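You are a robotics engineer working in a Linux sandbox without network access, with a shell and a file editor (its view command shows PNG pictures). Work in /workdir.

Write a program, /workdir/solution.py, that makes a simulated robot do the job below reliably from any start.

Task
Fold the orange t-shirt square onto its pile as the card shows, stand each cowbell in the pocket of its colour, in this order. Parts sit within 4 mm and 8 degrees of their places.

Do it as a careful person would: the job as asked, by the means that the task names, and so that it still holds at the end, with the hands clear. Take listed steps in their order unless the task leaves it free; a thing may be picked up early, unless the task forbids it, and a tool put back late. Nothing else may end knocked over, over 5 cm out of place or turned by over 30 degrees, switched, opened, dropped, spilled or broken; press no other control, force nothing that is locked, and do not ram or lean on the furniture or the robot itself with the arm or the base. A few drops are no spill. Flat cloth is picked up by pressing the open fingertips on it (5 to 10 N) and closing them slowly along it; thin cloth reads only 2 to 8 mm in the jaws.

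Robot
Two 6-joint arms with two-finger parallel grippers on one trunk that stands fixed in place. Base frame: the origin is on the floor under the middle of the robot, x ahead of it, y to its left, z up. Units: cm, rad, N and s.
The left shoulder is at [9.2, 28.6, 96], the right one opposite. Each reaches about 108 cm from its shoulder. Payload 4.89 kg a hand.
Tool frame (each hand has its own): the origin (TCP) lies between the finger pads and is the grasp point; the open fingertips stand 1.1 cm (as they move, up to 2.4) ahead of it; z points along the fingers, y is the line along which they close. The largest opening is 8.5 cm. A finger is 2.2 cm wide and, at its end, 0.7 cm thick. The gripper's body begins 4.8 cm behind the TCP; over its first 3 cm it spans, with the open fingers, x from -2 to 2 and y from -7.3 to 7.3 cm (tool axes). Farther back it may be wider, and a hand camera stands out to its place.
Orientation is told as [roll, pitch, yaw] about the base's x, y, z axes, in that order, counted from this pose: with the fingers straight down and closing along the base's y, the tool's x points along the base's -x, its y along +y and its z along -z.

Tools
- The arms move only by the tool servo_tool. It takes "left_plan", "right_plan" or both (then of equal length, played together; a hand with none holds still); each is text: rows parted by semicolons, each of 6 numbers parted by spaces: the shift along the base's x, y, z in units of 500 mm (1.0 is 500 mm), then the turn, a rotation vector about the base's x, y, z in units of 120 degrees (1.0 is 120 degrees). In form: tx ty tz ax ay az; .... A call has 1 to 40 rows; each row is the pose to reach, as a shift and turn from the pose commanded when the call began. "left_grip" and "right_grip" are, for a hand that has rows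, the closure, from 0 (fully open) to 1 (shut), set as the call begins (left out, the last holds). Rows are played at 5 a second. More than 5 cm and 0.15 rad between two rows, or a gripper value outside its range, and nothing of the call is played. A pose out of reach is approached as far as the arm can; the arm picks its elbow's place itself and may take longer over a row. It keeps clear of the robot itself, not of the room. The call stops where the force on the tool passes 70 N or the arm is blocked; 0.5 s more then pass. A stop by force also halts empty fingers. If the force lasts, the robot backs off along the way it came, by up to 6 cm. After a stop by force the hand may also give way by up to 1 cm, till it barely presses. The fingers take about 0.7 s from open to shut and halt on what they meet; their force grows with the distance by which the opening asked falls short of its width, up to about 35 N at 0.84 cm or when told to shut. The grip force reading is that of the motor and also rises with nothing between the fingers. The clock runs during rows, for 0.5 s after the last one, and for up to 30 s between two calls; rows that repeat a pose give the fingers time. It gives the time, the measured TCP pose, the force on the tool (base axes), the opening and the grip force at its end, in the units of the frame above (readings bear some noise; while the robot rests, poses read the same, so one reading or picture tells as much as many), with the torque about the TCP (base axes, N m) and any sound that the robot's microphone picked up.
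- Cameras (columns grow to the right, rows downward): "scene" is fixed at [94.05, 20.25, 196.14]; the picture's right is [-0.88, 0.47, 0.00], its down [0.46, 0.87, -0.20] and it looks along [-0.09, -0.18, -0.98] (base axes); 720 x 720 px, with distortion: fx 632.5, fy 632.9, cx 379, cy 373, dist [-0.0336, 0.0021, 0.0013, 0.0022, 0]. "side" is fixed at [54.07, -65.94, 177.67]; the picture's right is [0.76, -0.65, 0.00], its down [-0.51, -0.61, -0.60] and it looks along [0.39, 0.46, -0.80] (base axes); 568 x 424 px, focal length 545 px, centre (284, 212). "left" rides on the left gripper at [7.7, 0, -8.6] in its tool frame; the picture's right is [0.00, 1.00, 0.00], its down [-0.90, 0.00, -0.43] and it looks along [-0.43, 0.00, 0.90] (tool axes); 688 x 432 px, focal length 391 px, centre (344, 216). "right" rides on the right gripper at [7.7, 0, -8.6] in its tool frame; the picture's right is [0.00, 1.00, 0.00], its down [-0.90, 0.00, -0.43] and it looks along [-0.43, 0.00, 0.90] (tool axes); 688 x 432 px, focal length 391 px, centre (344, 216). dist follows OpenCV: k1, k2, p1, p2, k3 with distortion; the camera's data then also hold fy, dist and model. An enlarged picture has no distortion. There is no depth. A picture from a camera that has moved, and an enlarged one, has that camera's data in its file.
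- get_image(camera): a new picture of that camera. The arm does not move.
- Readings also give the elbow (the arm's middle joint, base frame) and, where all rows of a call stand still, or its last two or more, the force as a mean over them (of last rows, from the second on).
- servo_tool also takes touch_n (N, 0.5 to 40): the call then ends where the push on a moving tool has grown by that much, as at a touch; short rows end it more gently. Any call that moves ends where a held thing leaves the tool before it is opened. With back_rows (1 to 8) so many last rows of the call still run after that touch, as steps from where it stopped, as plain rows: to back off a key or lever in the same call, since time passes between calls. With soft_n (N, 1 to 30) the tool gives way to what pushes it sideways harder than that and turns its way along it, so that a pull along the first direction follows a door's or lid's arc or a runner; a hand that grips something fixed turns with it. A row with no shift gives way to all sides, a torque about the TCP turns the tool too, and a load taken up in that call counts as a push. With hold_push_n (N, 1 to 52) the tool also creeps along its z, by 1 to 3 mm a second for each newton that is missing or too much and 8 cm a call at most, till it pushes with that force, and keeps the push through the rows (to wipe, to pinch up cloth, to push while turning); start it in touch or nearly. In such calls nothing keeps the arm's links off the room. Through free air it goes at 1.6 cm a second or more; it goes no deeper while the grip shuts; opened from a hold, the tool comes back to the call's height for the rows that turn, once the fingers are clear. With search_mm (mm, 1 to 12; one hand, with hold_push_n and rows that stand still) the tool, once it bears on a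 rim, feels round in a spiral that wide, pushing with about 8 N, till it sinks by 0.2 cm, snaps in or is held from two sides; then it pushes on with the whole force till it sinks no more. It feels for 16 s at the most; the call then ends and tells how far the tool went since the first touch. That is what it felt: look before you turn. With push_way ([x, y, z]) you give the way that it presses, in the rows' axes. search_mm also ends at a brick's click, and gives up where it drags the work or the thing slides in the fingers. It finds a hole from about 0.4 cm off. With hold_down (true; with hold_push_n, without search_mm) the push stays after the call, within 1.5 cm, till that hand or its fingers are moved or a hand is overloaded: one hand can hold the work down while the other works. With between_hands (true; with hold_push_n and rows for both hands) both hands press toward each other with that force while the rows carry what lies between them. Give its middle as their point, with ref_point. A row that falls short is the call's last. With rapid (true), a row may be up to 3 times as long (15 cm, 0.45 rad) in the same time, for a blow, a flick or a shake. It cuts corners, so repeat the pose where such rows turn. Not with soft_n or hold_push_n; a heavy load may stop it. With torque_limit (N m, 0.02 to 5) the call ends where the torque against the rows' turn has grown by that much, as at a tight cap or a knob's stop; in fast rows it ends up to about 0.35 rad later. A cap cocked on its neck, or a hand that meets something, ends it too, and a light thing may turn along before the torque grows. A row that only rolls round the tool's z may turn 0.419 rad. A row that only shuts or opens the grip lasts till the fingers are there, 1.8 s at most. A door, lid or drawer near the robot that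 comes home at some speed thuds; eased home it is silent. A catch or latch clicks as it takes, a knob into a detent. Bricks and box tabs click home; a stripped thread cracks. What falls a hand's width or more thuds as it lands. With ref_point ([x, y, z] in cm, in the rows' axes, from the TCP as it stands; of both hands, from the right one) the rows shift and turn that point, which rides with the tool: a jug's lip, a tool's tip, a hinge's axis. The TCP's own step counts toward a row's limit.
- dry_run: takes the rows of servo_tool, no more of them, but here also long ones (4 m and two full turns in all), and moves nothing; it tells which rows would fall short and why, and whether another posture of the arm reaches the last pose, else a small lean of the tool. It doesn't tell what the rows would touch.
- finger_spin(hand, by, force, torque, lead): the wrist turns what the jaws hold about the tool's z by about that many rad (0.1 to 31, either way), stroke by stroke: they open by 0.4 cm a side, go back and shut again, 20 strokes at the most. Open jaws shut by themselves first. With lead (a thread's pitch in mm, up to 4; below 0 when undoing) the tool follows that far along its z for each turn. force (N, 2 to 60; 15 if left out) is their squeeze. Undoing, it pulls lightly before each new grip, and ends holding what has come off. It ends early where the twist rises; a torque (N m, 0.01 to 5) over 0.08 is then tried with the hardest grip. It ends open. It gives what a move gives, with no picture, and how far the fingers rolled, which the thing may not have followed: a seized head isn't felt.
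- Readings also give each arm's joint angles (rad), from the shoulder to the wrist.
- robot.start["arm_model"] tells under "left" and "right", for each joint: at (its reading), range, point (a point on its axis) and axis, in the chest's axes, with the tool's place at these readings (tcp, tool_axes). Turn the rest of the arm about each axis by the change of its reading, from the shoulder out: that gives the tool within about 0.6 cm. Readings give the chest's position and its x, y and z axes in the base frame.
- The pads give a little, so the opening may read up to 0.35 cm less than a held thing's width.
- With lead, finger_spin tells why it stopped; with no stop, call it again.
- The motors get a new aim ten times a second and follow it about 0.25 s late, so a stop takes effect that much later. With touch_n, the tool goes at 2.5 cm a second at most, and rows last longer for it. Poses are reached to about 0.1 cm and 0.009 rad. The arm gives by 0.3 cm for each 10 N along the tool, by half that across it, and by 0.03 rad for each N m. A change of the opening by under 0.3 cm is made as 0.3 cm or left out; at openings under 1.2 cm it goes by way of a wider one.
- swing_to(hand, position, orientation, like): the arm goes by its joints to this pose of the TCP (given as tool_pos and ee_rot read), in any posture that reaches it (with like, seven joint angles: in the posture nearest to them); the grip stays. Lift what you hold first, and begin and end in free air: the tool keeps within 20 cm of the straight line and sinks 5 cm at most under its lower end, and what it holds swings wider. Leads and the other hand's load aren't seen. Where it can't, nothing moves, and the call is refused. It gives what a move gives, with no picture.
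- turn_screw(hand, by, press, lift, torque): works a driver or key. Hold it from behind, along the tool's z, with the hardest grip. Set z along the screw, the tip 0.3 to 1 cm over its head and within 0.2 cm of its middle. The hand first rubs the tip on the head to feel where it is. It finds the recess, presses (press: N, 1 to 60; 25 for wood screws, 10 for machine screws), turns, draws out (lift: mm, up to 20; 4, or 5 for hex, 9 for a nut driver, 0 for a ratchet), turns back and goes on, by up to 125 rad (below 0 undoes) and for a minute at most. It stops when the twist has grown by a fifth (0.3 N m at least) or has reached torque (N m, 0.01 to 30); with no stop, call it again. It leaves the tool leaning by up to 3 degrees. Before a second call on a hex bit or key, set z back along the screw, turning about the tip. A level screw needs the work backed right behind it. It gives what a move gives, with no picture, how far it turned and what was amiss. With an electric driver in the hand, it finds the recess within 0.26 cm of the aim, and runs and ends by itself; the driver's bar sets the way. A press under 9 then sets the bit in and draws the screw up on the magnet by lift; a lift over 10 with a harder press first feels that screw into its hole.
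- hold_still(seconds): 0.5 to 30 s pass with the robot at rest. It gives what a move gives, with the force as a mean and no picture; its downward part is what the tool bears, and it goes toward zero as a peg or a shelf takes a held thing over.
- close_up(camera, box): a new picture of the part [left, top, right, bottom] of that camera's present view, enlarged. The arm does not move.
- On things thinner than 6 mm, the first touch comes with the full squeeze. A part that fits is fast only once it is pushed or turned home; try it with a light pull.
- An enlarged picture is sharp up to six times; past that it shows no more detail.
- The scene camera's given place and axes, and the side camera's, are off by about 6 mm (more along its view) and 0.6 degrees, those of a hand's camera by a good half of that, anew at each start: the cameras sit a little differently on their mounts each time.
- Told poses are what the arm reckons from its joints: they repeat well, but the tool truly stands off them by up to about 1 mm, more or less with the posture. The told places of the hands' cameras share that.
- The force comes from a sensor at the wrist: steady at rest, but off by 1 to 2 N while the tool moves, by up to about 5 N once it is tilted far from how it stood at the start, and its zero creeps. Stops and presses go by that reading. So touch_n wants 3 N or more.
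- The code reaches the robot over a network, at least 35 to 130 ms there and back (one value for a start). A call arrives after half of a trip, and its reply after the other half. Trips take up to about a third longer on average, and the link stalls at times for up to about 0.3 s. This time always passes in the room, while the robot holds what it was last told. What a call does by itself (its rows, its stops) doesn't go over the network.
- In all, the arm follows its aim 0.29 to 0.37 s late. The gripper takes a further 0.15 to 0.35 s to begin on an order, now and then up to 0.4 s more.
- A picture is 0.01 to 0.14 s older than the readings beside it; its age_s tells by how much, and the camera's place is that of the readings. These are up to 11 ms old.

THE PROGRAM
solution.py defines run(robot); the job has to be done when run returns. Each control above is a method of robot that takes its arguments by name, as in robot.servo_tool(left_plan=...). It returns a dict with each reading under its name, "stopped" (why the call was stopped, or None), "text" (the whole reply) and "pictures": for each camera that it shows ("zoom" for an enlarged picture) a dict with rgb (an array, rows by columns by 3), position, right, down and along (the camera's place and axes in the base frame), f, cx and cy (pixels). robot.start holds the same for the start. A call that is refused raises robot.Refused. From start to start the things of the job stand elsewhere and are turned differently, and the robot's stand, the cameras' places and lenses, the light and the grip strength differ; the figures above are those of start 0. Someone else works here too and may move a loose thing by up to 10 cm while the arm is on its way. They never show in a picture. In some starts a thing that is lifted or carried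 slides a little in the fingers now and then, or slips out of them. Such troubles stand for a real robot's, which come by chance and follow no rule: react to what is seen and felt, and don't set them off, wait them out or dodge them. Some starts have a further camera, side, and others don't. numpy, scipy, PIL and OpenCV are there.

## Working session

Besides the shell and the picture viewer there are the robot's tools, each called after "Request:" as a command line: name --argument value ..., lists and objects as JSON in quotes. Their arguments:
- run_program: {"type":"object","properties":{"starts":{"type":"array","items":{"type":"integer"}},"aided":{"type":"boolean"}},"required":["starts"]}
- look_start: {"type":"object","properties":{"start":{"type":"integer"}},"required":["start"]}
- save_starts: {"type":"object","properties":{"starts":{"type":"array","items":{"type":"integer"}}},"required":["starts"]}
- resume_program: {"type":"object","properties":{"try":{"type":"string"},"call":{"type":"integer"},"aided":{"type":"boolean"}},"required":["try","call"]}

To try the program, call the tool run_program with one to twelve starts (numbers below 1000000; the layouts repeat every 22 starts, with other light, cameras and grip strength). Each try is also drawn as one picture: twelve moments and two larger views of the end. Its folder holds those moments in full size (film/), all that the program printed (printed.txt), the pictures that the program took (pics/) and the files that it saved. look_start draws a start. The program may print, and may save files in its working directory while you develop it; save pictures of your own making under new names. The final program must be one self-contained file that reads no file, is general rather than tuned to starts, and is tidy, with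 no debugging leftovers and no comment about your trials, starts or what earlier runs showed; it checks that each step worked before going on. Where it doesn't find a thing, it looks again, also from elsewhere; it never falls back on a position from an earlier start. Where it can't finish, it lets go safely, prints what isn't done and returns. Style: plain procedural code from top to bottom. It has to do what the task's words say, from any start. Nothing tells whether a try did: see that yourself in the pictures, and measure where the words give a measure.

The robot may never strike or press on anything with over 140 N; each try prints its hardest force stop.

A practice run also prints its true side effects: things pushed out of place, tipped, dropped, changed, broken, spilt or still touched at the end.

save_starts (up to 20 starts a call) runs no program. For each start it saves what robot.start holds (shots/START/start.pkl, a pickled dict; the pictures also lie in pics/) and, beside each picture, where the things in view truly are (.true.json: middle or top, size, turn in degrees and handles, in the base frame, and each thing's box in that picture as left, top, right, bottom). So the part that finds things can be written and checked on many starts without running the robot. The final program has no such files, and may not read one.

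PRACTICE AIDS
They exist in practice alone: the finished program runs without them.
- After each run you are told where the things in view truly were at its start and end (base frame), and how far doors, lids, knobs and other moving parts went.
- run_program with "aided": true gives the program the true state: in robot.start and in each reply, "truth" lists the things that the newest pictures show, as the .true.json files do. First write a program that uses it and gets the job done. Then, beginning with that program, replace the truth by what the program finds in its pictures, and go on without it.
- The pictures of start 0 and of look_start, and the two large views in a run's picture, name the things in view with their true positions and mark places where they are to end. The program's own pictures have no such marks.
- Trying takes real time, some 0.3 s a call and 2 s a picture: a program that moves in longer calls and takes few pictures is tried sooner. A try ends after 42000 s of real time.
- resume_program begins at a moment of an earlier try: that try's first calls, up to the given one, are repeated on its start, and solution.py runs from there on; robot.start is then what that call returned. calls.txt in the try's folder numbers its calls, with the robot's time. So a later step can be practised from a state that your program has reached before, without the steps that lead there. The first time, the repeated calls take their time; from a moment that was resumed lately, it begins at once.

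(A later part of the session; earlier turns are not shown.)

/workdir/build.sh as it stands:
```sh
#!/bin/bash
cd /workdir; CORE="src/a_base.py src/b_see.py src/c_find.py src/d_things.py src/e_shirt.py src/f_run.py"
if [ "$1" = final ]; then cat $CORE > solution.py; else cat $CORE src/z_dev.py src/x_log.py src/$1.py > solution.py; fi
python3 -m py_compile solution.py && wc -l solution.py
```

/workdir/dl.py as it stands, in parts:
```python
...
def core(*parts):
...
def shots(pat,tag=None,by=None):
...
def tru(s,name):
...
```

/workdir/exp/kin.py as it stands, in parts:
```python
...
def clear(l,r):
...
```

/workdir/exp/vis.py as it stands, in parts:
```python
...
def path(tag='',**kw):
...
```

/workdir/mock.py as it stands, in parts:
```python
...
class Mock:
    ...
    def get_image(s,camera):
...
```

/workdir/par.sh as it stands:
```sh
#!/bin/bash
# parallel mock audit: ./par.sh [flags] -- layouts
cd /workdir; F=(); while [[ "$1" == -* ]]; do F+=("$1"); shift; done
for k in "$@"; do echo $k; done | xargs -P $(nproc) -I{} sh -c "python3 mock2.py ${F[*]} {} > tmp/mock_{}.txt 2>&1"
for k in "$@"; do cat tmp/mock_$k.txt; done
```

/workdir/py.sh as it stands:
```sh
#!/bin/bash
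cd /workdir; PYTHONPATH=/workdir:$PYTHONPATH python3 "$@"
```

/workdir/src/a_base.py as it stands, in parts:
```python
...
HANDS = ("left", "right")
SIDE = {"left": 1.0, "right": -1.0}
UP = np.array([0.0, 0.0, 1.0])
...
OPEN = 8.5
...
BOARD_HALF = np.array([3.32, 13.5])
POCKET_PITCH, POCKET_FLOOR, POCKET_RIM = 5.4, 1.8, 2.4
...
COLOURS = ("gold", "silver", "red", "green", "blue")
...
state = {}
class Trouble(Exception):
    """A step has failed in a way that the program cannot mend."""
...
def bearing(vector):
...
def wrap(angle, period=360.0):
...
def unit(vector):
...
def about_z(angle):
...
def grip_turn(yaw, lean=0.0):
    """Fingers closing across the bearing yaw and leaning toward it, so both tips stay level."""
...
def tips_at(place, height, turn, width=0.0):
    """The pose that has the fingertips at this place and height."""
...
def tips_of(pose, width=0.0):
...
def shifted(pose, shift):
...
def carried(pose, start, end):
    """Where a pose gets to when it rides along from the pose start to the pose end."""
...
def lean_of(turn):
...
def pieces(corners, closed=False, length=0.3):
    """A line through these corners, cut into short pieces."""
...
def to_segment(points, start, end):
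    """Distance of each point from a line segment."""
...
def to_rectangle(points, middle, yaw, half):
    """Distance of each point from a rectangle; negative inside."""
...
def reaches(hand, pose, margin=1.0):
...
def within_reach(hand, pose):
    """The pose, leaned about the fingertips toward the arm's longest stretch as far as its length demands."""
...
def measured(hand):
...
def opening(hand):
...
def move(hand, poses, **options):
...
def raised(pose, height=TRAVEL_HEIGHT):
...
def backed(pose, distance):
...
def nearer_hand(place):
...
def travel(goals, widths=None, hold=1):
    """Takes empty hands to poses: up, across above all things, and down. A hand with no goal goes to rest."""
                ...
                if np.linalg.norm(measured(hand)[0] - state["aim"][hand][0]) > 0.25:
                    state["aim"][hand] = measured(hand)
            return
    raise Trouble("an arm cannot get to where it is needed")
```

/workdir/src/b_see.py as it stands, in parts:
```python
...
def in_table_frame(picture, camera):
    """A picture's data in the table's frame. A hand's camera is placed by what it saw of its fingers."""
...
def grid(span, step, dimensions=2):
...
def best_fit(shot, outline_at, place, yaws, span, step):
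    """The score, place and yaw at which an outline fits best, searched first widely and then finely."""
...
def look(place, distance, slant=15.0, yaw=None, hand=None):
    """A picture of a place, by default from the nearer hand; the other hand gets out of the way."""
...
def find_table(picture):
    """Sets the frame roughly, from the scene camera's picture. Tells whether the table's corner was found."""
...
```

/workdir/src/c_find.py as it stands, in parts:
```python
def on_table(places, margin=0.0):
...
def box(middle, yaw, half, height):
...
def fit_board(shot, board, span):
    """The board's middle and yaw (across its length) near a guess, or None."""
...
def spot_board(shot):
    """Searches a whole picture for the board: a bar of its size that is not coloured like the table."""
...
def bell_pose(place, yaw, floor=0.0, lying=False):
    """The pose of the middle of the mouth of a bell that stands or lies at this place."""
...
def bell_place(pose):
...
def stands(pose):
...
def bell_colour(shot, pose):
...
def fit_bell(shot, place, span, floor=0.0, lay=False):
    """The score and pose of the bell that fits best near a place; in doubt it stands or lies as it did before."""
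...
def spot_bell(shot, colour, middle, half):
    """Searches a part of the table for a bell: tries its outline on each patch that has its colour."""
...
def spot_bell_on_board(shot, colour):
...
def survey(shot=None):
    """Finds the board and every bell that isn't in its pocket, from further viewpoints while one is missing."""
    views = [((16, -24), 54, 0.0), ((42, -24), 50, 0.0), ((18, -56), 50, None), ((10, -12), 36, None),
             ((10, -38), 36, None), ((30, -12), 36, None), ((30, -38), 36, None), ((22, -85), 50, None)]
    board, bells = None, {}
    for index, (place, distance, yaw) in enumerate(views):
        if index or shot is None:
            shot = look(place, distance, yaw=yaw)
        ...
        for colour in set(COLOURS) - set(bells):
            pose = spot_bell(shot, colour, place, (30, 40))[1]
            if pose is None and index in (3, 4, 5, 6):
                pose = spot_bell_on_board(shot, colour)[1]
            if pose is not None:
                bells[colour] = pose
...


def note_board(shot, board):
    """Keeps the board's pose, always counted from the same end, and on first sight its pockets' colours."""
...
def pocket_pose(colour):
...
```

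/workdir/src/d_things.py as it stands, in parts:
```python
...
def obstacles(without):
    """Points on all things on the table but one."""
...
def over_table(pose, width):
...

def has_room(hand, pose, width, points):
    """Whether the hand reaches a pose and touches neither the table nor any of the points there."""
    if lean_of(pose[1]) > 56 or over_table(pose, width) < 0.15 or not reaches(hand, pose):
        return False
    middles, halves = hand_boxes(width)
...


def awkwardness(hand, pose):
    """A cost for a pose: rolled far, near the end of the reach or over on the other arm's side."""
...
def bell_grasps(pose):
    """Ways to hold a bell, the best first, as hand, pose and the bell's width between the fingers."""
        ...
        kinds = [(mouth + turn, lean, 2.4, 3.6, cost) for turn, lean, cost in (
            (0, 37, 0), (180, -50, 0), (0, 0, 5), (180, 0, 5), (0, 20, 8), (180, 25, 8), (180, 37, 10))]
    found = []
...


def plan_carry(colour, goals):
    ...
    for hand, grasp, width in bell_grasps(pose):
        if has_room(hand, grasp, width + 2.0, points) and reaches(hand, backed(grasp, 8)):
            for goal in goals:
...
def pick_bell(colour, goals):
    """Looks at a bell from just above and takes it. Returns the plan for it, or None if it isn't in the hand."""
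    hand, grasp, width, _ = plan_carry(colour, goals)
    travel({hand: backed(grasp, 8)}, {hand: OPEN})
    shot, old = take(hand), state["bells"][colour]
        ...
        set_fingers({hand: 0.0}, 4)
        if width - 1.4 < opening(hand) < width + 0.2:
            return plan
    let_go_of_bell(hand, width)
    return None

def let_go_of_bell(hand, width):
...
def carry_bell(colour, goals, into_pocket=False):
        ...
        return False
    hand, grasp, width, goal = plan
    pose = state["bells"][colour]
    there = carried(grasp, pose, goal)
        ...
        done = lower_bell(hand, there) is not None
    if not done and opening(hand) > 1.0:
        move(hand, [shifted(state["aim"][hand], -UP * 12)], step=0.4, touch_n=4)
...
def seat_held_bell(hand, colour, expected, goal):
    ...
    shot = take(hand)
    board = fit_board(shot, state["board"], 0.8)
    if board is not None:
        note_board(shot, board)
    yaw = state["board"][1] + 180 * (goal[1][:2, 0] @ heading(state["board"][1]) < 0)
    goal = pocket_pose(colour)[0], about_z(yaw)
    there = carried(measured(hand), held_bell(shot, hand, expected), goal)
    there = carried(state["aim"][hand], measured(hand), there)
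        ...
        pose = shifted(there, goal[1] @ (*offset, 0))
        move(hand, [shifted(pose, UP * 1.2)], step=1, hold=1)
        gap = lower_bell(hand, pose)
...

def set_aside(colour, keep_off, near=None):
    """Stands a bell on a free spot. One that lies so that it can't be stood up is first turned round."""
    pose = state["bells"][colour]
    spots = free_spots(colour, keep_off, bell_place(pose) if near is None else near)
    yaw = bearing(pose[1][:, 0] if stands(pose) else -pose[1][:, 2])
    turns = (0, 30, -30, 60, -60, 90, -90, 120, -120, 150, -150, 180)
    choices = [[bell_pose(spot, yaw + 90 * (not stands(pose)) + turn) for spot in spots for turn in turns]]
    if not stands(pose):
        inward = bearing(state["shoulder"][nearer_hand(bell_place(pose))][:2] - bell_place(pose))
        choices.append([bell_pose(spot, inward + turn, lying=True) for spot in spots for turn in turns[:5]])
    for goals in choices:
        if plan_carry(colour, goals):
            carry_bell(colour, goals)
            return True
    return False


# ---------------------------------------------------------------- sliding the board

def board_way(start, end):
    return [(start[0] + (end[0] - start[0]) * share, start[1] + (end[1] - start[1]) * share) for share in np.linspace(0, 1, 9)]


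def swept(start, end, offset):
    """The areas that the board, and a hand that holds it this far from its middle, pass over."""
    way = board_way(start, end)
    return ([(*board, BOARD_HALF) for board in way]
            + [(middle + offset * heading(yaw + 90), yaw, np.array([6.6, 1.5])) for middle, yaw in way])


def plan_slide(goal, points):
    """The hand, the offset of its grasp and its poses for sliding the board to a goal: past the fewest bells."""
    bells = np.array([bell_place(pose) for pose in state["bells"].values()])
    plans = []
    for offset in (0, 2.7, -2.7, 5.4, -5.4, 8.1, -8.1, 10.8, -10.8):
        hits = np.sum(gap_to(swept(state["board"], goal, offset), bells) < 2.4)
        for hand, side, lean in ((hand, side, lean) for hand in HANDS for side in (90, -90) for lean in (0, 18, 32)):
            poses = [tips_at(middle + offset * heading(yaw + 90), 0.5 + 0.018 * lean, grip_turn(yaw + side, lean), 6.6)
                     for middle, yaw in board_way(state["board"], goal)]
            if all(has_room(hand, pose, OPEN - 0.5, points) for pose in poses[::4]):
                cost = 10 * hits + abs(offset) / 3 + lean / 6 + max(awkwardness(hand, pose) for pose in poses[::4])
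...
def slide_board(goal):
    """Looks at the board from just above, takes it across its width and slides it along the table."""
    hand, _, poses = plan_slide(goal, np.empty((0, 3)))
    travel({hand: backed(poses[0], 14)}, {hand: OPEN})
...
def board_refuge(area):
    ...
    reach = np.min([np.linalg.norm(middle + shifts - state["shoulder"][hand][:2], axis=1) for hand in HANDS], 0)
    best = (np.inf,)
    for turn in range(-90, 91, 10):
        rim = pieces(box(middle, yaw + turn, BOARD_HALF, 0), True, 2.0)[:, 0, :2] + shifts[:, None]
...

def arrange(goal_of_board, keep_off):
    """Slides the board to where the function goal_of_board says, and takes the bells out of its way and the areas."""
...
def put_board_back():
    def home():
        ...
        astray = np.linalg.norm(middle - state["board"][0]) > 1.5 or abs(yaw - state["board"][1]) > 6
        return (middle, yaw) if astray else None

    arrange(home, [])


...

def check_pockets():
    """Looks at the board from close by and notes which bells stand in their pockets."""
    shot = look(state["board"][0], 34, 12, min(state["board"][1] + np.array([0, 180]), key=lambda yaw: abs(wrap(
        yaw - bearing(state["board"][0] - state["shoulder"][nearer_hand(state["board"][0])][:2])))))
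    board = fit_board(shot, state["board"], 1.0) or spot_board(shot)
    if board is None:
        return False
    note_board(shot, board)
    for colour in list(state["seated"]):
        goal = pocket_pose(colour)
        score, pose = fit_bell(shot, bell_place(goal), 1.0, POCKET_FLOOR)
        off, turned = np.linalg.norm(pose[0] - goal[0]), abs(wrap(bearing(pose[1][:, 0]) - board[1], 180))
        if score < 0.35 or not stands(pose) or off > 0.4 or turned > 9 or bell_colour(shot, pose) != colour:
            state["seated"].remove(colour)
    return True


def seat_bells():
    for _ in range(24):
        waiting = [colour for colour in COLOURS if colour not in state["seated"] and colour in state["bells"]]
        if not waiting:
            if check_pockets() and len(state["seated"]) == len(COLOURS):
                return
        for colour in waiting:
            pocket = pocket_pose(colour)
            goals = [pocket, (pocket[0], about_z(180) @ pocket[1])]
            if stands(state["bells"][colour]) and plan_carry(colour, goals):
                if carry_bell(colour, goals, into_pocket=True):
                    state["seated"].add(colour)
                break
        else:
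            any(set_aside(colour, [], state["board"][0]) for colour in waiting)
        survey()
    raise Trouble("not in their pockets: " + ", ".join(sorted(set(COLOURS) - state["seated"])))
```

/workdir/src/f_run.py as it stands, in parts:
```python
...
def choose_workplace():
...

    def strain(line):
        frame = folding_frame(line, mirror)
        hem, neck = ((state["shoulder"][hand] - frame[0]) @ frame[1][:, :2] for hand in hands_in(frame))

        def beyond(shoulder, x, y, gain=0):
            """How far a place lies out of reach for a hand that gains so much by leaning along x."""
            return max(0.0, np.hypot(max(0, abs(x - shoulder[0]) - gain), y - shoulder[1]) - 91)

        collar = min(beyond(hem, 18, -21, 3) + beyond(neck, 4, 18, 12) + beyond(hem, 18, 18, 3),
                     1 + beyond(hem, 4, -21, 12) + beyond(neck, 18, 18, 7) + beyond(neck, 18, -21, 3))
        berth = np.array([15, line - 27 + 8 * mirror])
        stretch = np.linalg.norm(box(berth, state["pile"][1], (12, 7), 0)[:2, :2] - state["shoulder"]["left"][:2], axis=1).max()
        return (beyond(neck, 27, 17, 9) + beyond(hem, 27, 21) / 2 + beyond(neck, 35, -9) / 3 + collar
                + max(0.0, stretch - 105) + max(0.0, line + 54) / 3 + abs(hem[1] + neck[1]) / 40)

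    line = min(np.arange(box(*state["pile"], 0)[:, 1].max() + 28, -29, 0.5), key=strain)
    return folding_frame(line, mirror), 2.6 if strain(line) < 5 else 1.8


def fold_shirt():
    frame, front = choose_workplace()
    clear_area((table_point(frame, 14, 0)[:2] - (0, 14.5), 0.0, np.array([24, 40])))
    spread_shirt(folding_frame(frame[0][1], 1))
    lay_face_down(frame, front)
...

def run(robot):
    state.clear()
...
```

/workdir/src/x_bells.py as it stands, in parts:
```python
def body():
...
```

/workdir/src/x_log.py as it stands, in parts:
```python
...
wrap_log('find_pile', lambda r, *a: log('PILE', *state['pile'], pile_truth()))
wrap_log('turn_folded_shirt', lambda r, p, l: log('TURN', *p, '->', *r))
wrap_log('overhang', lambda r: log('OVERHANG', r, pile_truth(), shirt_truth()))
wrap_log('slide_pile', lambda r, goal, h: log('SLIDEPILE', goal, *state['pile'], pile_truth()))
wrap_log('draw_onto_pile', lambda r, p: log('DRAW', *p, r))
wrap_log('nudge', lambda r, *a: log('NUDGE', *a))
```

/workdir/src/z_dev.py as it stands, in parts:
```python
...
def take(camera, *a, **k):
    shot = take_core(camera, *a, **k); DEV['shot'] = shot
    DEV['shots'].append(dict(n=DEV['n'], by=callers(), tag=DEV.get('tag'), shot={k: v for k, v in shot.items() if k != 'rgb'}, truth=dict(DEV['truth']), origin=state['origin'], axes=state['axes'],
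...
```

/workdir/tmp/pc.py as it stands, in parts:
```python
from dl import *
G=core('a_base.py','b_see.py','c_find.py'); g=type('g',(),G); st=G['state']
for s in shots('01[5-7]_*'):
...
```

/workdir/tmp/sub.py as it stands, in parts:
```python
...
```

```bash
cd /workdir && PYTHONPATH=tmp python3 - <<'E'
from sub import *
cut('f_run.py','    def strain(line):','def fold_shirt','''    def strain(line):
        frame = folding_frame(line, mirror)
        hem, neck = ((state["shoulder"][hand] - frame[0]) @ frame[1][:, :2] for hand in hands_in(frame))

        def beyond(shoulder, x, y, gain=0):
            """How far a place lies out of reach for a hand that gains so much by leaning along x."""
            return max(0.0, np.hypot(max(0, abs(x - shoulder[0]) - gain), y - shoulder[1]) - 91)

        collar = min(beyond(hem, 18, -21, 3) + beyond(neck, 4, 18, 12) + beyond(hem, 18, 18, 3),
                     1 + beyond(hem, 4, -21, 12) + beyond(neck, 18, 18, 7) + beyond(neck, 18, -21, 3))
        return beyond(neck, 27, 17, 9) + beyond(hem, 27, 21) / 2 + beyond(neck, 35, -9) / 3 + collar + abs(hem[1] + neck[1]) / 40

    def cost(line):
        """Besides the folding: the left arm's stretch to the fetched pile, and the room left for the board."""
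        berth = box(np.array([15, line - 27 + 8 * mirror]), state["pile"][1], (12, 7), 0)[:2, :2]
        stretch = np.linalg.norm(berth - state["shoulder"]["left"][:2], axis=1).max()
        return strain(line) + max(0.0, stretch - 105) + max(0.0, line + 54) / 3

    line = min(np.arange(box(*state["pile"], 0)[:, 1].max() + 28, -29, 0.5), key=cost)
    return folding_frame(line, mirror), 2.6 if strain(line) < 3.5 else 1.8


''')
cut('d_things.py','    best = (np.inf,)\n    for turn in range(-90, 91, 10):','def arrange','''    choices = []
    for turn in range(-90, 91, 10):
        rim = pieces(box(middle, yaw + turn, BOARD_HALF, 0), True, 2.0)[:, 0, :2] + shifts[:, None]
        overhang = np.maximum(rim[..., 1].max(1), -3 * rim[..., 0].min(1)).clip(0)
        hits = np.zeros((len(shifts), len(staying)), bool)
        for share in np.linspace(0, 1, 6):
            hits |= to_rectangle(staying - share * shifts[:, None], middle, yaw + share * turn, BOARD_HALF) < 2.4
        cost = np.linalg.norm(shifts, axis=1) + abs(turn) / 4 + 8 * hits.sum(1) + 1.5 * overhang + 2 * (reach - 88).clip(0)
        cost[(to_rectangle(rim, *area).min(1) < 0.7) | (overhang > 2.0)] = np.inf
        choices += [(cost[index], middle + shifts[index], yaw + turn) for index in np.argsort(cost)[:40:13] if np.isfinite(cost[index])]
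    for _, *goal in sorted(choices, key=lambda choice: choice[0]):
        if plan_slide(goal) is not None:
            return goal
    raise Trouble("there is no room on the table to fold the shirt")


''')
sub('d_things.py','def plan_slide(goal, points):','def plan_slide(goal):')
sub('d_things.py','if all(has_room(hand, pose, OPEN - 0.5, points) for pose in poses[::4]):','if all(reaches(hand, pose) and over_table(pose, OPEN - 0.5) > 0.15 for pose in poses[::4]):')
import re
s=open('/workdir/src/d_things.py').read().replace('plan_slide(goal, np.empty((0, 3)))','plan_slide(goal)'); open('/workdir/src/d_things.py','w').write(s)
E
./par.sh -b 10 12 3 17 4 9 19 13 20 | cut -c1-260; python3 mock2.py -b 10 12 3 17 13 19 2 8 20 18 >/dev/null
```

```text
== 10 sim 267 s, 267 calls, cpu 7: line -41.8 m1 front 2.6 go re gr si board board go si re gr bl 
== 12 sim 217 s, 219 calls, cpu 6: line -43.5 m1 front 2.6 re board board go si re gr bl 
== 3 sim 274 s, 267 calls, cpu 7: line -34.1 m-1 front 2.6 re bl si go board board go si re gr bl 
== 17 sim 323 s, 313 calls, cpu 7: line -33.9 m-1 front 2.6 bl re si gr go board board go si re gr bl 
== 4 sim 205 s, 223 calls, cpu 5: line -53.0 m1 front 1.8 gr bl board board go si re gr bl 
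== 9 sim 249 s, 267 calls, cpu 7: line -53.9 m1 front 1.8 gr bl go re board board go si re gr bl 
== 19 sim 238 s, 247 calls, cpu 7: line -43.8 m1 front 1.8 re bl board board go si re gr bl 
== 13 sim 302 s, 300 calls, cpu 7: line -41.2 m-1 front 2.6 bl gr re go board board go si re gr bl 
== 20 sim 251 s, 260 calls, cpu 6: line -47.0 m1 front 2.6 bl go si board board go si re gr bl 
```

View /workdir/tmp/a.jpg

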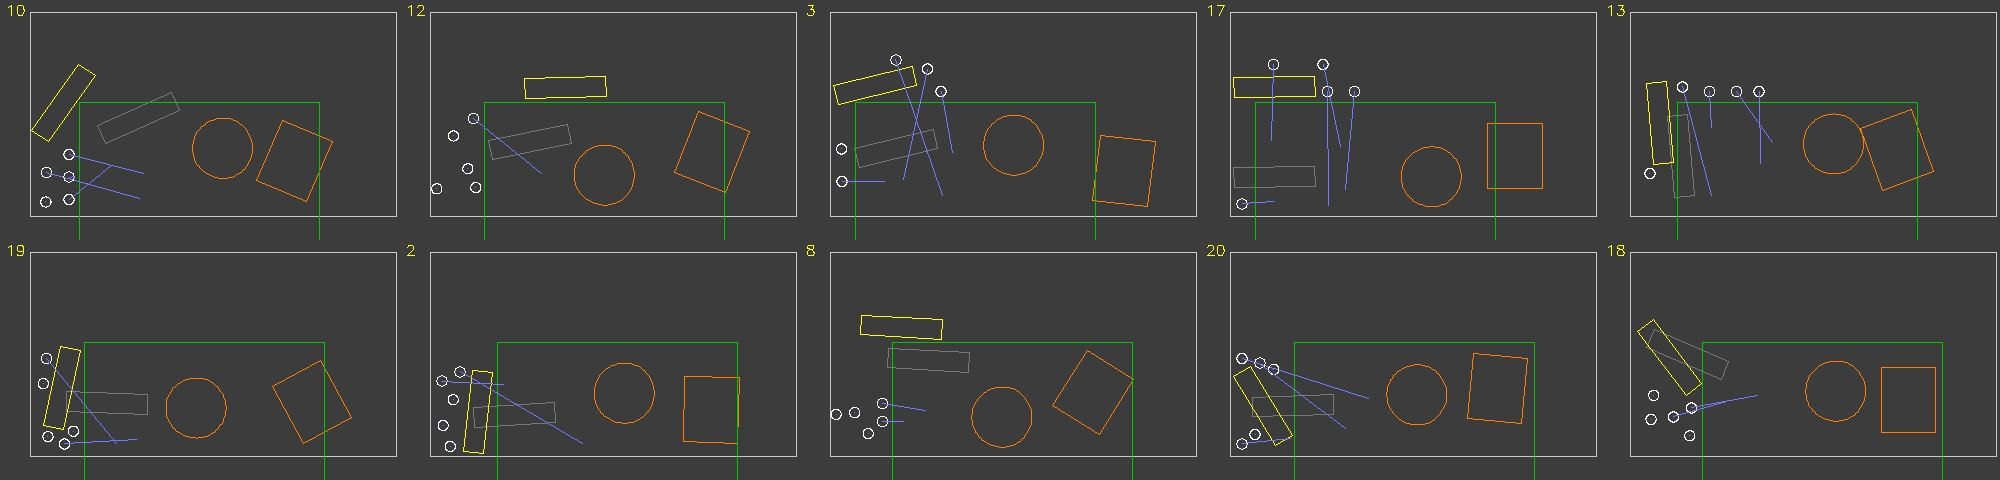

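```bash
cd /workdir && PYTHONPATH=tmp python3 - <<'E'
from sub import *
sub('d_things.py','''    hand, grasp, width, _ = plan
    if angle_between''','''    hand, grasp, width, goal = plan
    if angle_between''')
sub('d_things.py','''        if width - 1.4 < opening(hand) < width + 0.2:
            return plan
''','''        if width - 1.4 < opening(hand) < width + 0.2:
            state["aim"][hand] = measured(hand)
            return hand, measured(hand), width, goal
''')
cut('d_things.py','    there = carried(measured(hand), held_bell','        move(hand, [shifted(pose, UP * 1.2)], step=1','''    state["aim"][hand] = measured(hand)
    there = carried(measured(hand), held_bell(shot, hand, expected), goal)
    for offset in sorted(grid(0.5, 0.25), key=np.linalg.norm)[:13]:
        pose = shifted(there, goal[1] @ offset)
''')
sub('d_things.py','if lean_of(pose[1]) > 56 or','if lean_of(pose[1]) > 58 or')
sub('d_things.py','(0, 37, 0), (180, -50, 0),','(0, 38, 0), (180, -52, 0),')
E
cat > tmp/lying.py <<'E'
import sys,numpy as np,time
sys.path.insert(0,'/workdir')
from mock import Mock
PARTS='a_base b_see c_find d_things e_shirt f_run'.split()
rng=np.random.default_rng(0); tot=[]
for k in map(int,sys.argv[1:]):
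    G={}; exec(''.join(open('/workdir/src/%s.py'%p).read() for p in PARTS),G); g=type('g',(),G); st=G['state']; m=Mock(k)
    st.update(robot=m,reply=m.start,tint={},mount={},seated=set()); g.find_table(m.start['pictures']['scene'])
    T=m.T; tf=lambda n:((st['axes'].T@(np.array(T[n]['centre'])-st['origin']))[:2],T[n]['yaw']-g.bearing(st['axes'][:,0]))
    st['board']=tf('prize board'); st['pockets']=list(g.COLOURS); st['pile']=(np.array([18,-95.]),0,np.array([11,9.]))
    out=[]
    for trial in range(12):
        st['bells']={c:g.bell_pose(*tf(c+' cowbell')) for c in g.COLOURS}
        for c in g.COLOURS[1:1+trial%5]: st['bells'][c]=g.pocket_pose(c)
        while True:
            p=st['board'][0]+rng.normal(0,10,2); pose=g.bell_pose(p,rng.uniform(0,360),lying=True)
            pts=g.obstacles('gold'); body=np.vstack([g.BELL_BODY,g.BELL_LOOP])@pose[1].T+pose[0]
            if g.on_table(p,1) and np.linalg.norm(body[:,None,:2]-pts[:,:2],axis=-1).min()>0.5: break
        st['bells']['gold']=pose; seq=''; t0=time.time()
        def carry(colour,goals):
            plan=G['plan_carry'](colour,goals); st['bells'][colour]=plan[3]; return True
        G['carry_bell']=carry
        for i in range(5):
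            pocket=g.pocket_pose('gold'); goals=[pocket,(pocket[0],g.about_z(180)@pocket[1])]
            if g.stands(st['bells']['gold']) and g.plan_carry('gold',goals): seq+='S'; break
            if not g.set_aside('gold',[],st['board'][0]): seq+='X(%.1f)'%g.to_rectangle(p,*st['board'],g.BOARD_HALF); break
            seq+='u' if g.stands(st['bells']['gold']) else 'l'
        out.append(seq+('[%.0fs]'%(time.time()-t0) if time.time()-t0>4 else ''))
    print(k,' '.join(out),flush=True)
E
(python3 tmp/lying.py 0 1 2 3 4 5 & python3 tmp/lying.py 8 9 10 13 17 19; wait)
```

```text
8 uS luS uS uS X(5.7) uS luS X(12.3) uS X(14.0) luS luS
0 lllll luS lllll uS luS luS X(2.4) uS uS luS luS lllll
9 uS luS X(2.6) X(16.8) X(3.4) luS X(3.5) X(2.4) luS luS luS uS
10 uS X(5.4) luS uS uS X(2.5) X(15.5) luS luS X(6.4) X(8.0) luS
1 uS luS X(3.2) lllll X(3.0) luS uS uS lllll uS luS uS
13 X(2.3) uS uS uS uS uS X(7.4) uS uS uS uS luS
2 luS X(2.7) luS lllll uS uS luS lllll X(27.2) lllll luS uS
17 uS uS luS uS lllll luS uS X(1.6) uS uS lllll uS
3 luS luS luS X(3.4) X(1.8) uS luS uS uS uS uS luS
19 uS X(2.5) X(3.1) luS X(8.3) uS uS X(6.0) uS uS lllll lllll
4 luS X(1.6) luS luS uS uS X(4.3) uS luS uS uS X(2.4)
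5 X(2.5) lllll lllll uS uS uS uS lllll uS uS uS luS
```

```bash
cd /workdir && PYTHONPATH=tmp python3 - <<'E'
from sub import *
cut('d_things.py','def set_aside(','# ---------------------------------------------------------------- sliding the board','''def set_aside(colour, keep_off, near=None):
    """Stands a bell on a free spot. One that lies so that it can't be stood up is first turned round or drawn into the open."""
    pose, points = state["bells"][colour], obstacles(colour)
    spots = free_spots(colour, keep_off, bell_place(pose) if near is None else near)
    yaw = bearing(pose[1][:, 0]) if stands(pose) else bearing(pose[1][:, 2]) - 90
    turns = (0, 30, -30, 60, -60, 90, -90, 120, -120, 150, -150, 180)
    goals = [bell_pose(spot, yaw + turn) for spot in spots for turn in turns]
    if not stands(pose) and not plan_carry(colour, goals):
        inward = bearing(state["shoulder"][nearer_hand(bell_place(pose))][:2] - bell_place(pose))
        goals = [bell_pose(spot, inward + turn, lying=True) for spot in spots[::2] for turn in turns[:5]]
        goals = [goal for goal in goals if any(
            grasp[1][:, 2] @ goal[1][:, 2] < -0.5 and reaches(hand, backed(grasp, 8), 3) and has_room(hand, grasp, OPEN, points)
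            for hand, grasp, _ in bell_grasps(goal))]
    if plan_carry(colour, goals):
        carry_bell(colour, goals)
        return True
    return not stands(pose) and drag_bell(colour)


def drag_bell(colour):
    """Presses shut fingertips on a lying bell and draws it away from what hems it in. Tells whether there is room for that."""
    pose, points = state["bells"][colour], obstacles(colour)
    place = bell_place(pose) - 0.7 * pose[1][:2, 2]
    spots = [spot for spot in free_spots(colour, [], place) if np.linalg.norm(spot - place) > 3.5]
    presses = [(hand, within_reach(hand, tips_at(place, pose[0][2] + 2.2, grip_turn(yaw)))) for hand in HANDS for yaw in range(0, 360, 30)]
    presses = [(hand, press) for hand, press in presses if reaches(hand, press, 0.5) and has_room(hand, press, 0.0, points, 0.5)]
    if not spots or not presses:
        return False
    spot = max(spots, key=lambda spot: min(3.0, to_segment(points[:, :2], place + 1.5 * unit(spot - place), spot).min()))
    hand, press = min(presses, key=lambda way: awkwardness(*way) + lean_of(way[1][1]) / 5)
    travel({hand: shifted(press, UP * 5)}, {hand: 0.0}, hold=3)
    if not move(hand, [press, shifted(press, -UP * 2)], step=0.5, touch_n=4):
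        here = state["aim"][hand]
        move(hand, [here] * 3 + [shifted(here, np.append(spot - place, 0))], step=1, hold_push_n=4, push_way=[0, 0, -1])
    move(hand, [raised(state["aim"][hand])], step=2)
    return True


''')
sub('d_things.py','''def has_room(hand, pose, width, points):''','''def has_room(hand, pose, width, points, spare=1.0):''')
sub('d_things.py','''or not reaches(hand, pose):
        return False''','''or not reaches(hand, pose, spare):
        return False''')
sub('d_things.py','if reaches(hand, press, 0.5) and has_room','if has_room')
E
python3 - <<'E'
s=open('/workdir/tmp/lying.py').read()
s=s.replace("        G['carry_bell']=carry\n","""        G['carry_bell']=carry; G['travel']=lambda *a,**k:None
        def mv(hand,poses,**k):
            if 'touch_n' in k: st['aim'][hand]=poses[0]; return False
            if 'hold_push_n' in k: st['bells']['gold']=g.shifted(st['bells']['gold'],poses[-1][0]-poses[0][0]); st['dragged']=1
            return True
        G['move']=mv
""").replace("seq+='u' if","seq+='d' if st.pop('dragged',0) else 'u' if")
open('/workdir/tmp/lying.py','w').write(s)
E
(python3 tmp/lying.py 0 1 2 3 4 5 & python3 tmp/lying.py 8 9 10 13 17 19; wait)
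```

```text
0 luS luS luS uS luS luS duS uS uS luS luS luS
8 uS luS uS uS dluS uS luS duS uS dluS luS luS
1 uS luS duS luS duS luS uS uS luS uS luS uS
9 uS luS duS dluS duS luS duS duS luS luS luS uS
2 luS duS luS luS uS uS luS luS dluS luS luS uS
10 uS duS luS uS uS duS duS luS luS dluS duS luS
13 dluS uS uS uS uS uS X(7.4) uS uS uS uS luS
3 luS luS luS dluS dluS uS luS uS uS uS uS luS
17 uS uS luS uS luS luS uS duS uS uS luS uS
4 luS duS luS luS uS uS duS uS luS uS uS dluS
19 uS dluS duS luS dluS uS uS duS uS uS luS luS
5 dluS luS luS uS uS uS uS luS uS uS uS luS
```

```bash
cd /workdir && PYTHONPATH=tmp python3 - <<'E'
from sub import *
sub('c_find.py','''            pose = spot_bell(shot, colour, place, (30, 40))[1]
            if pose is None and index in (3, 4, 5, 6):
                pose = spot_bell_on_board(shot, colour)[1]
            if pose is not None:''','''            score, pose = spot_bell(shot, colour, place, (30, 40))
            beside = pose is not None and to_rectangle(bell_place(pose), *state["board"], BOARD_HALF) < 7
            if colour in state["astray"] and (beside or pose is None and distance < 40):
                pose = max((score, pose), spot_bell_on_board(shot, colour), key=lambda fit: fit[0])[1]
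            if pose is not None:''')
sub('c_find.py','''    views = [((16, -24), 54, 0.0), ((42, -24), 50, 0.0), ((18, -56), 50, None), ((10, -12), 36, None),
             ((10, -38), 36, None), ((30, -12), 36, None), ((30, -38), 36, None), ((22, -85), 50, None)]
''','''    views = [((16, -24), 54, 0.0), ((42, -24), 50, 0.0), ((18, -56), 50, None), ((10, -12), 36, None),
             ((10, -38), 36, None), ((30, -12), 36, None), ((30, -38), 36, None), ((22, -85), 50, None)]
    if state["astray"] - state["seated"]:
        views.insert(1, (state["board"][0], 34, None))
''')
cut('d_things.py','    if not done and opening(hand) > 1.0:','    let_go_of_bell(hand, width)\n    return done','''    if not done:
        state["astray"].add(colour)
        if opening(hand) > 1.0 and move(hand, [raised(state["aim"][hand], tips_of(way[1])[2]), way[0], shifted(grasp, UP * 1.5)], step=3):
            lower_bell(hand, grasp)
''')
sub('d_things.py','''    board = fit_board(shot, state["board"], 0.8)
    if board is not None:
        note_board(shot, board)
    yaw =''','''    board = fit_board(shot, state["board"], 0.8)
    if board is None:
        return False
    note_board(shot, board)
    yaw =''')
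cut('d_things.py','def check_pockets():',None,'''def check_pockets():
    """Looks at the board from close by. Tells whether all bells stand in their pockets, and notes those that don't."""
    middle, yaw = state["board"]
    outward = bearing(middle - state["shoulder"][nearer_hand(middle)][:2])
    shot = look(middle, 34, 12, outward + wrap(yaw - outward, 180))
    board = fit_board(shot, state["board"], 1.0) or spot_board(shot)
    if board is None:
        return False
    note_board(shot, board)
    for colour in COLOURS:
        goal = pocket_pose(colour)
        score, pose = fit_bell(shot, bell_place(goal), 1.0, POCKET_FLOOR)
        off, turned = np.linalg.norm(pose[0] - goal[0]), abs(wrap(bearing(pose[1][:, 0]) - board[1], 180))
        if score < 0.35 or not stands(pose) or off > 0.4 or turned > 9 or bell_colour(shot, pose) != colour:
            state["seated"].remove(colour)
            state["astray"].add(colour)
    return len(state["seated"]) == len(COLOURS)


def seat_bells():
    for _ in range(24):
        waiting = [colour for colour in COLOURS if colour not in state["seated"] and colour in state["bells"]]
        for colour in waiting:
            pocket = pocket_pose(colour)
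            goals = [pocket, (pocket[0], about_z(180) @ pocket[1])]
            if stands(state["bells"][colour]) and plan_carry(colour, goals):
                if carry_bell(colour, goals, into_pocket=True):
                    state["seated"].add(colour)
                break
        else:
            any(set_aside(colour, [], state["board"][0]) for colour in waiting)
        if len(state["seated"]) == len(COLOURS) and check_pockets():
            return
        survey()
    raise Trouble("a cowbell cannot be found, taken or seated")
''')
cut('f_run.py','def run(robot):',None,'''def begin(robot):
    state.clear()
    state.update(robot=robot, reply=robot.start, tint={}, mount={}, bells={}, seated=set(), astray=set())


def run(robot):
    begin(robot)
    steps = [("finding the things", first_survey), ("folding the shirt onto its pile", fold_shirt),
             ("putting the board back", put_board_back), ("standing the cowbells in their pockets", seat_bells)]
    try:
        while steps:
            steps[0][1]()
            del steps[0]
    except (Trouble, robot.Refused) as trouble:
        print("Stopped, because %s. Not done: %s." % (trouble, "; ".join(name for name, _ in steps)))
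    try:
        shut = [hand for hand in HANDS if opening(hand) < 2.5]
        if shut:
            let_go(shut)
        travel({})
    except (Trouble, robot.Refused) as trouble:
        print("The arms are not back at rest, because %s." % trouble)
''')
sub('d_things.py','''        return (middle, yaw) if astray else None

    arrange(home, [])''','''        return (middle, yaw) if astray else None

    survey()
    arrange(home, [])''')
E
grep -n "held_bell\|board true-fit" -r runs/016_start1584/log.txt | head -3; grep -h "^HELD" runs/01[456]*/log.txt | wc -l; sed -n 1,40p dl.py
```

```text
148:HELD gold fit-exp [-0.1, -0.0, 0.3] swing -0.0 true-exp [-0.08, -0.05, 0.25] tilt 0 true-fit [0.02, -0.05, -0.05] board true-fit [-0.07, 0.03, -0.0]
149:138 seat_held_bell<carry_bell<seat_bells t=345.6 real=4387   | l [15.7, -32.1, 5.0] F[-0.6, 0.5, -0.2] w2.31 g38
150:139 lower_bell<seat_held_bell<carry_bell t=346.5 real=4390   | l [15.6, -32.1, 4.9] F[-0.6, 0.2, -0.2] w2.31 g38
49
import sys,glob,pickle,numpy as np,cv2,os
sys.path.insert(0,'/workdir')
from dev_util import tile,save
def core(*parts):
    G={}; exec(compile(''.join(open('/workdir/src/'+p).read() for p in parts),'core','exec'),G); return G
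def shots(pat,tag=None,by=None):
    for d in sorted(glob.glob('/workdir/runs/'+pat)):
        if not os.path.exists(d+'/shots.pkl'): continue
        files=[f for f in sorted(glob.glob(d+'/pics/*.png'),key=lambda f:int(os.path.basename(f).split('_')[0])) if not os.path.basename(f).startswith('000_')]
        for i,s in enumerate(pickle.load(open(d+'/shots.pkl','rb'))):
            if tag and not (s['tag'] or '').startswith(tag): continue
            if by and by not in s['by']: continue
            f=files[i:i+1]
            if not f: continue
            s['shot']['rgb']=cv2.imread(f[0])[...,::-1].copy(); s['dir']=d; s['start']=int(d.split('start')[-1].split('_')[0]); s['file']=f[0]
            yield s
def tru(s,name):
    t=s['truth'][name]; return s['axes'].T@(np.array(t['centre'])-s['origin']),t.get('yaw',0)-np.degrees(np.arctan2(s['axes'][1,0],s['axes'][0,0])),t.get('tilt',0)
def label(im,t): im=np.ascontiguousarray(im); cv2.putText(im,str(t),(3,13),0,.45,(255,255,0),1); return im
def setup(G,s,cal={}):
    """put the core's state to that of a saved shot; returns the shot, calibrated"""
    st=G['state']; st.clear(); h=s['shot']['camera']
    st.update(origin=s['origin'],axes=s['axes'],reply=s['reply'],tint=dict(s['tint']),mount=dict(s['mount']))
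    G['set_frame'](s['origin'][:2],G['bearing'](s['axes'][:,0]))
    pic=dict(s['shot']); pic['position']=s['axes']@pic['position']+s['origin']
    for n in('right','down','along'): pic[n]=s['axes']@pic[n]
    if h!='scene' and h not in s['mount']:
        k=(s['dir'],h)
        if k not in cal:
            sv=[x for x in shots(os.path.basename(s['dir'])) if x['shot']['camera']==h]; sv=sv[-1] if s['start']%22==16 and h=='left' else sv[0]
            p2=dict(sv['shot'])
            for n in('right','down','along'): p2[n]=sv['axes']@p2[n]
            st['reply']=sv['reply']; G['note_mount'](h,p2); G['note_tint'](sv['shot'],(30,-60),(28,58)); cal[k]=(st['mount'][h],st['tint'][h]); st['reply']=s['reply']
        st['mount'][h],st['tint'][h]=cal[k]
    return G['in_table_frame'](pic,h)
```

```bash
cd /workdir && cat > tmp/heldfit.py <<'E'
from dl import *
G=core('a_base.py','b_see.py','c_find.py','d_things.py'); g=type('g',(),G); st=G['state']
out=[]
for s in shots('01[3456]*',by='seat_held_bell'):
    if 'prize board' not in s['truth']: continue
    sh=s['shot']; st.update(tint=s['tint'])
    p,y,_=tru(s,'prize board'); y+=0
    r=[g.best_fit(sh,g.board_outline,p[:2]+d,y+np.arange(-3,4)*2.0,0.8,0.2) for d in ((0.2,0.1),(4,7))]
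    out.append((r[0][0],*((r[0][1]-p[:2])@g.about_z(y)[:2,:2]),r[1][0]))
out=np.array(out); print(len(out)); print(np.round(out[np.argsort(out[:,0])][:12],2)); print(np.round(np.percentile(np.abs(out),[0,50,90,100],axis=0),2))
E
./py.sh tmp/heldfit.py
```

```text
49
[[ 0.41 -0.14  0.1   0.05]
 [ 0.42 -0.14  0.08  0.04]
 [ 0.43 -0.11 -0.4   0.1 ]
 [ 0.44 -0.2   0.17  0.06]
 [ 0.45  0.08 -0.06  0.06]
 [ 0.45  0.04  0.04  0.15]
 [ 0.45 -0.06  0.03  0.11]
 [ 0.45 -0.15  0.05  0.05]
 [ 0.46  0.03  0.02  0.05]
 [ 0.46 -0.04  0.07  0.07]
 [ 0.46 -0.05 -0.02  0.06]
 [ 0.47 -0.12  0.01  0.08]]
[[0.41 0.   0.   0.  ]
 [0.54 0.05 0.05 0.07]
 [0.59 0.14 0.1  0.14]
 [0.62 0.2  0.4  0.23]]
```

```bash
cd /workdir && PYTHONPATH=tmp python3 - <<'E'
from sub import *
sub('d_things.py','''    if not done:
        state["astray"].add(colour)
''','''    state["astray"].discard(colour)
    if not done:
        state["astray"].add(colour)
''')
sub('c_find.py','if state["astray"] - state["seated"]:','if state["astray"]:')
cut('x_log.py',"wrap_log('turn_folded_shirt'",None,'''wrap_log('overhang', lambda r: log('OVERHANG', r, pile_truth(), shirt_truth()))
wrap_log('slide_pile', lambda r, goal, h: log('SLIDEPILE', goal, *state['pile'], pile_truth(), shirt_size()))
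wrap_log('see_packet', lambda r, *a: log('PACKET', *state['packet']))
wrap_log('pile_berth', lambda r, *a: log('BERTH', r))
wrap_log('choose_grips', lambda r, *a: 'lift_onto_pile' in [f.name for f in traceback.extract_stack()] and log('GRIPS', r[0], *['%s %s lean %d cam %d' % (h[0], np.round(p, 1).tolist(), lean_of(t) * -np.sign(t[1, 2]) * SIDE[h], bearing(t[:, 0])) for h, (p, t) in r[1].items()]))
wrap_log('tension', lambda r: log('TENSION', r))
wrap_log('drag_bell', lambda r, c: log('DRAGBELL', c, r))
wrap_log('set_aside', lambda r, c, *a: log('ASIDE', c, r))
''')
E
cat > src/x_full.py <<'E'

VAR = {1628: {}, 1629: {'depth': 2.6, 'first tip': 10}, 1630: {'depth': 4.0}, 1633: {'over': 3.5, 'press': 25}, 1635: {'tip': 22, 'over': 3.0}, 1636: {'first tip': 13, 'over': 0, 'press': 14},
       1638: {'tip': 25}, 1647: {'first tip': 12}}
def peek(place, yaw, hand=None, distance=36, slant=58):
    DEV['tag'] = 'peek'
    try: look(place, distance, slant, yaw, hand)
    except Trouble: log('peek failed')
    DEV['tag'] = None
def after(name, fn):
    f = globals()[name]
    def wrapped(*a): r = f(*a); fn(r, *a); return r
    globals()[name] = wrapped
def snap(*cams):
    DEV['tag'] = 'snap'
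    for c in cams:
        if c in state['robot'].start['pictures']:
            state['tint'].setdefault(c, 0.0); take(c)
    DEV['tag'] = None
def in_(name): return name in [f.name for f in traceback.extract_stack()]
after('draw_cloth', lambda r, *a: in_('lift_onto_pile') and snap('scene', 'side', 'left', 'right'))
after('lift_onto_pile', lambda r: peek(state['pile'][0], None, 'right', 34, 55))
after('put_on_pile', lambda r, frame: peek(state['pile'][0], None, 'right', 34, 50))
run_core = run
def run(robot):
    TUNE.update(VAR.get(which(), {}))
    try: run_core(Proxy(robot))
    except Exception: log(traceback.format_exc())
    log('END', pile_truth(), shirt_truth())
E
python3 mock2.py -d 5 | cut -c1-300; grep -vE '^[0-9]{3} ' tmp/mock_start5/log.txt | cut -c1-200 | head -50
```

```text
== 5 sim 175 s, 143 calls, cpu 5: line -58.3 m1 front 2.6 si re Pl15/r15 Pl32/r12 Pl0/r0 Pl10>7,0/r38 PILE[-1.0, 11.0] GRIPS strain 0.6 pile [14.0, -86.0] 9 l lean 23 cam 90 r lean 0 cam -90 Pl25/r8 
SURVEY board [10.23, -19.32] 1.0 gre[2.9, -22.8] gol[2.3, -14.6] blu[29.0, -28.5] sil[22.1, -32.0] red[16.6, -47.0] seated 0
WORKPLACE -58.31 1.0 2.6 pile [15.0, -97.0] 9.0 [10.9, 9.1] {'depth': 3.3, 'over': 1.5, 'tip': 40, 'slack': 0.5, 'first tip': 8, 'collar': 0.5, 'press': 18}
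PICK silver ('left', 0, 2.5, [20.5, -29.5])
LOWER 0.0
CARRIED silver True {}
ASIDE silver True
SURVEY board [10.23, -19.32] 1.0 gre[2.9, -22.8] gol[2.3, -14.6] blu[29.0, -28.5] sil[20.5, -29.5] red[16.6, -47.0] seated 0
PICK red ('left', 0, 2.5, [20.5, -20.5])
LOWER 0.0
CARRIED red True {}
ASIDE red True
SURVEY board [10.23, -19.32] 1.0 gre[2.9, -22.8] gol[2.3, -14.6] blu[29.0, -28.5] sil[20.5, -29.5] red[20.5, -20.5] seated 0
PINCH spread_shirt<w<fold_shirt True l [16.3, -53.8, 0.1] lean 15 w0.30 r [26.8, -70.4, 0.2] lean 15 w0.30
SHIRT lay_face_down<w<fold_shirt x 4.0 33.99 y -21.94 21.99 area 932.0 rect [19.0, 0.03] 0.0 [15.0, 21.97] TRUE None
PINCH lay_face_down<w<fold_shirt True l [5.5, -43.6, 0.0] lean 33 w0.30 r [27.1, -43.3, -0.0] lean 12 w0.30
TENSION 0.0
SHIRT fold_far_side<w<fold_shirt x 2.6 36.09 y -21.0 22.0 area 1134.99 rect [19.34, 0.5] 0.0 [16.74, 21.5] TRUE None
PINCH fold_far_side<w<fold_shirt True l [26.9, -37.6, 0.0] lean 0 w0.30 r [35.1, -67.1, -0.0] lean 0 w0.30
SHIRT fold_in_half<w<fold_shirt x 2.6 20.1 y -21.0 22.0 area 742.74 rect [11.35, 0.5] 0.0 [8.75, 21.5] TRUE None
PINCH fold_in_half<w<fold_shirt True l [18.2, -77.4, 0.1] lean 7 w0.30 r [5.2, -77.9, 0.1] lean 39 w0.30
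SHIRT see_packet<put_on_pile<fold_shirt x 2.6 21.1 y -58.31 -36.31 area 407.0 rect [11.85, -47.31] 0.0 [9.25, 11.0] TRUE None
PACKET [11.85, -47.31] 90.0 [11.0, 9.25]
PILE [15.0, -97.0] 9 [10.9, 9.1] 
BERTH [14.19, -86.25]
PILE [14.19, -86.25] 9 [10.9, 9.1] 
SLIDEPILE [14.19, -86.25] [14.19, -86.25] 9 [10.9, 9.1]  None
SHIRT see_packet<lift_onto_pile<put_on_pile x 2.6 21.1 y -58.31 -36.31 area 407.0 rect [11.85, -47.31] 0.0 [9.25, 11.0] TRUE None
PACKET [11.85, -47.31] 90.0 [11.0, 9.25]
GRIPS 0.6 l [-7.7, 7.0] lean 23 cam 90 r [-7.7, -7.1] lean 0 cam -90
PINCH lift_onto_pile<put_on_pile<fold_shirt True l [4.8, -57.1, 0.1] lean 25 w0.30 r [18.9, -57.1, 0.1] lean 8 w0.30
Traceback (most recent call last):
  File "core", line 1853, in run
  File "core", line 1700, in run
  File "core", line 1686, in fold_shirt
  File "core", line 1838, in wrapped
  File "core", line 1640, in put_on_pile
  File "core", line 1838, in wrapped
  File "core", line 1616, in lift_onto_pile
  File "core", line 1838, in wrapped
  File "core", line 1847, in <lambda>
  File "core", line 1844, in snap
  File "core", line 1762, in take
  File "core", line 341, in take
  File "core", line 209, in opening
KeyError: 'scene_gripper_width'

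END  {'centre': [21.4, -62.2, 3.5], 'corners': [[12.6, -64.0, 0.2], [26.1, -72.8, 1.1], [32.0, -58.0, 0.1], [18.3, -51.2, 0.2]], 'top_z': 85.8, 'own_corners': [[16.8, -62.4, 0.3], [20.8, -63.4, 0.1], 
```

```bash
cd /workdir && PYTHONPATH=tmp python3 - <<'E'
from sub import *
sub('z_dev.py',"    shot = take_core(camera, *a, **k); DEV['shot'] = shot","    shot = take_core(camera, *a, **k) if camera in HANDS else in_table_frame(state['robot'].get_image(camera=camera)['pictures'][camera], camera); DEV['shot'] = shot")
sub('x_full.py',"""        if c in state['robot'].start['pictures']:
            state['tint'].setdefault(c, 0.0); take(c)""","""        if c in state['robot'].start['pictures']: take(c)""")
E
python3 mock2.py -d 5 | cut -c1-300; grep -vE '^[0-9]{3} ' tmp/mock_start5/log.txt | cut -c1-200 | tail -42 | head -24; python3 mock2.py -d 13 | cut -c1-300;  grep -E 'Traceback|PRINT' tmp/mock_start5/log.txt
```

```text
== 5 sim 321 s, 303 calls, cpu 5: line -58.3 m1 front 2.6 re si Pl15/r15 Pl32/r12 Pl0/r0 Pl10>7,0/r38 PILE[-1.0, 11.0] GRIPS strain 0.6 pile [14.0, -86.0] 9 l lean 23 cam 90 r lean 0 cam -90 Pl25/r8 PILE[1.0, -11.0] go si re gr bl 
PINCH spread_shirt<w<fold_shirt True l [16.3, -53.8, 0.1] lean 15 w0.30 r [26.8, -70.4, 0.2] lean 15 w0.30
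SHIRT lay_face_down<w<fold_shirt x 4.0 33.99 y -21.94 21.99 area 932.0 rect [19.0, 0.03] 0.0 [15.0, 21.97] TRUE None
PINCH lay_face_down<w<fold_shirt True l [5.5, -43.6, 0.0] lean 33 w0.30 r [27.1, -43.3, -0.0] lean 12 w0.30
TENSION 0.0
SHIRT fold_far_side<w<fold_shirt x 2.6 36.09 y -21.0 22.0 area 1134.99 rect [19.34, 0.5] 0.0 [16.74, 21.5] TRUE None
PINCH fold_far_side<w<fold_shirt True l [26.9, -37.6, 0.0] lean 0 w0.30 r [35.1, -67.1, -0.0] lean 0 w0.30
SHIRT fold_in_half<w<fold_shirt x 2.6 20.1 y -21.0 22.0 area 742.74 rect [11.35, 0.5] 0.0 [8.75, 21.5] TRUE None
PINCH fold_in_half<w<fold_shirt True l [18.2, -77.4, 0.1] lean 7 w0.30 r [5.2, -77.9, 0.1] lean 39 w0.30
SHIRT see_packet<put_on_pile<fold_shirt x 2.6 21.1 y -58.31 -36.31 area 407.0 rect [11.85, -47.31] 0.0 [9.25, 11.0] TRUE None
PACKET [11.85, -47.31] 90.0 [11.0, 9.25]
PILE [15.0, -97.0] 9 [10.9, 9.1] 
BERTH [14.19, -86.25]
PILE [14.19, -86.25] 9 [10.9, 9.1] 
SLIDEPILE [14.19, -86.25] [14.19, -86.25] 9 [10.9, 9.1]  None
SHIRT see_packet<lift_onto_pile<put_on_pile x 2.6 21.1 y -58.31 -36.31 area 407.0 rect [11.85, -47.31] 0.0 [9.25, 11.0] TRUE None
PACKET [11.85, -47.31] 90.0 [11.0, 9.25]
GRIPS 0.6 l [-7.7, 7.0] lean 23 cam 90 r [-7.7, -7.1] lean 0 cam -90
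PINCH lift_onto_pile<put_on_pile<fold_shirt True l [4.8, -57.1, 0.1] lean 25 w0.30 r [18.9, -57.1, 0.1] lean 8 w0.30
PILE [15.0, -97.0] 9 [10.9, 9.1] 
SLIDEPILE [15.0, -97.0] [15.0, -97.0] 9 [10.9, 9.1]  None
SURVEY board [10.23, -19.32] 1.0 red[22.0, -23.5] blu[29.0, -28.5] gre[2.9, -22.8] sil[19.0, -29.5] gol[2.3, -14.6] seated 0
PICK gold ('left', 0, 2.5, [10.4, -30.1])
LOWER -0.0
CARRIED gold True {'into_pocket': True}
== 13 sim 463 s, 420 calls, cpu 9: line -41.2 m-1 front 2.6 bl re go gr board Pl15/r15>10,0 Pr32/l12 Pr0/l0 Pr38/l10>7,0 PILE[-7.0, 12.0] GRIPS strain 8.2 pile [15.0, -78.0] 20 l lean 36 cam 90 r lean 0 cam 90 Pl36/r8 PILE[7.0, -12.0] board go si re gr bl 
      139 move_through:261<draw_cloth:1292<spread_shirt:1401<w:40 ['left trunk 32']
```

```bash
cd /workdir && ./build.sh x_full
```

```text
1854 solution.py
```

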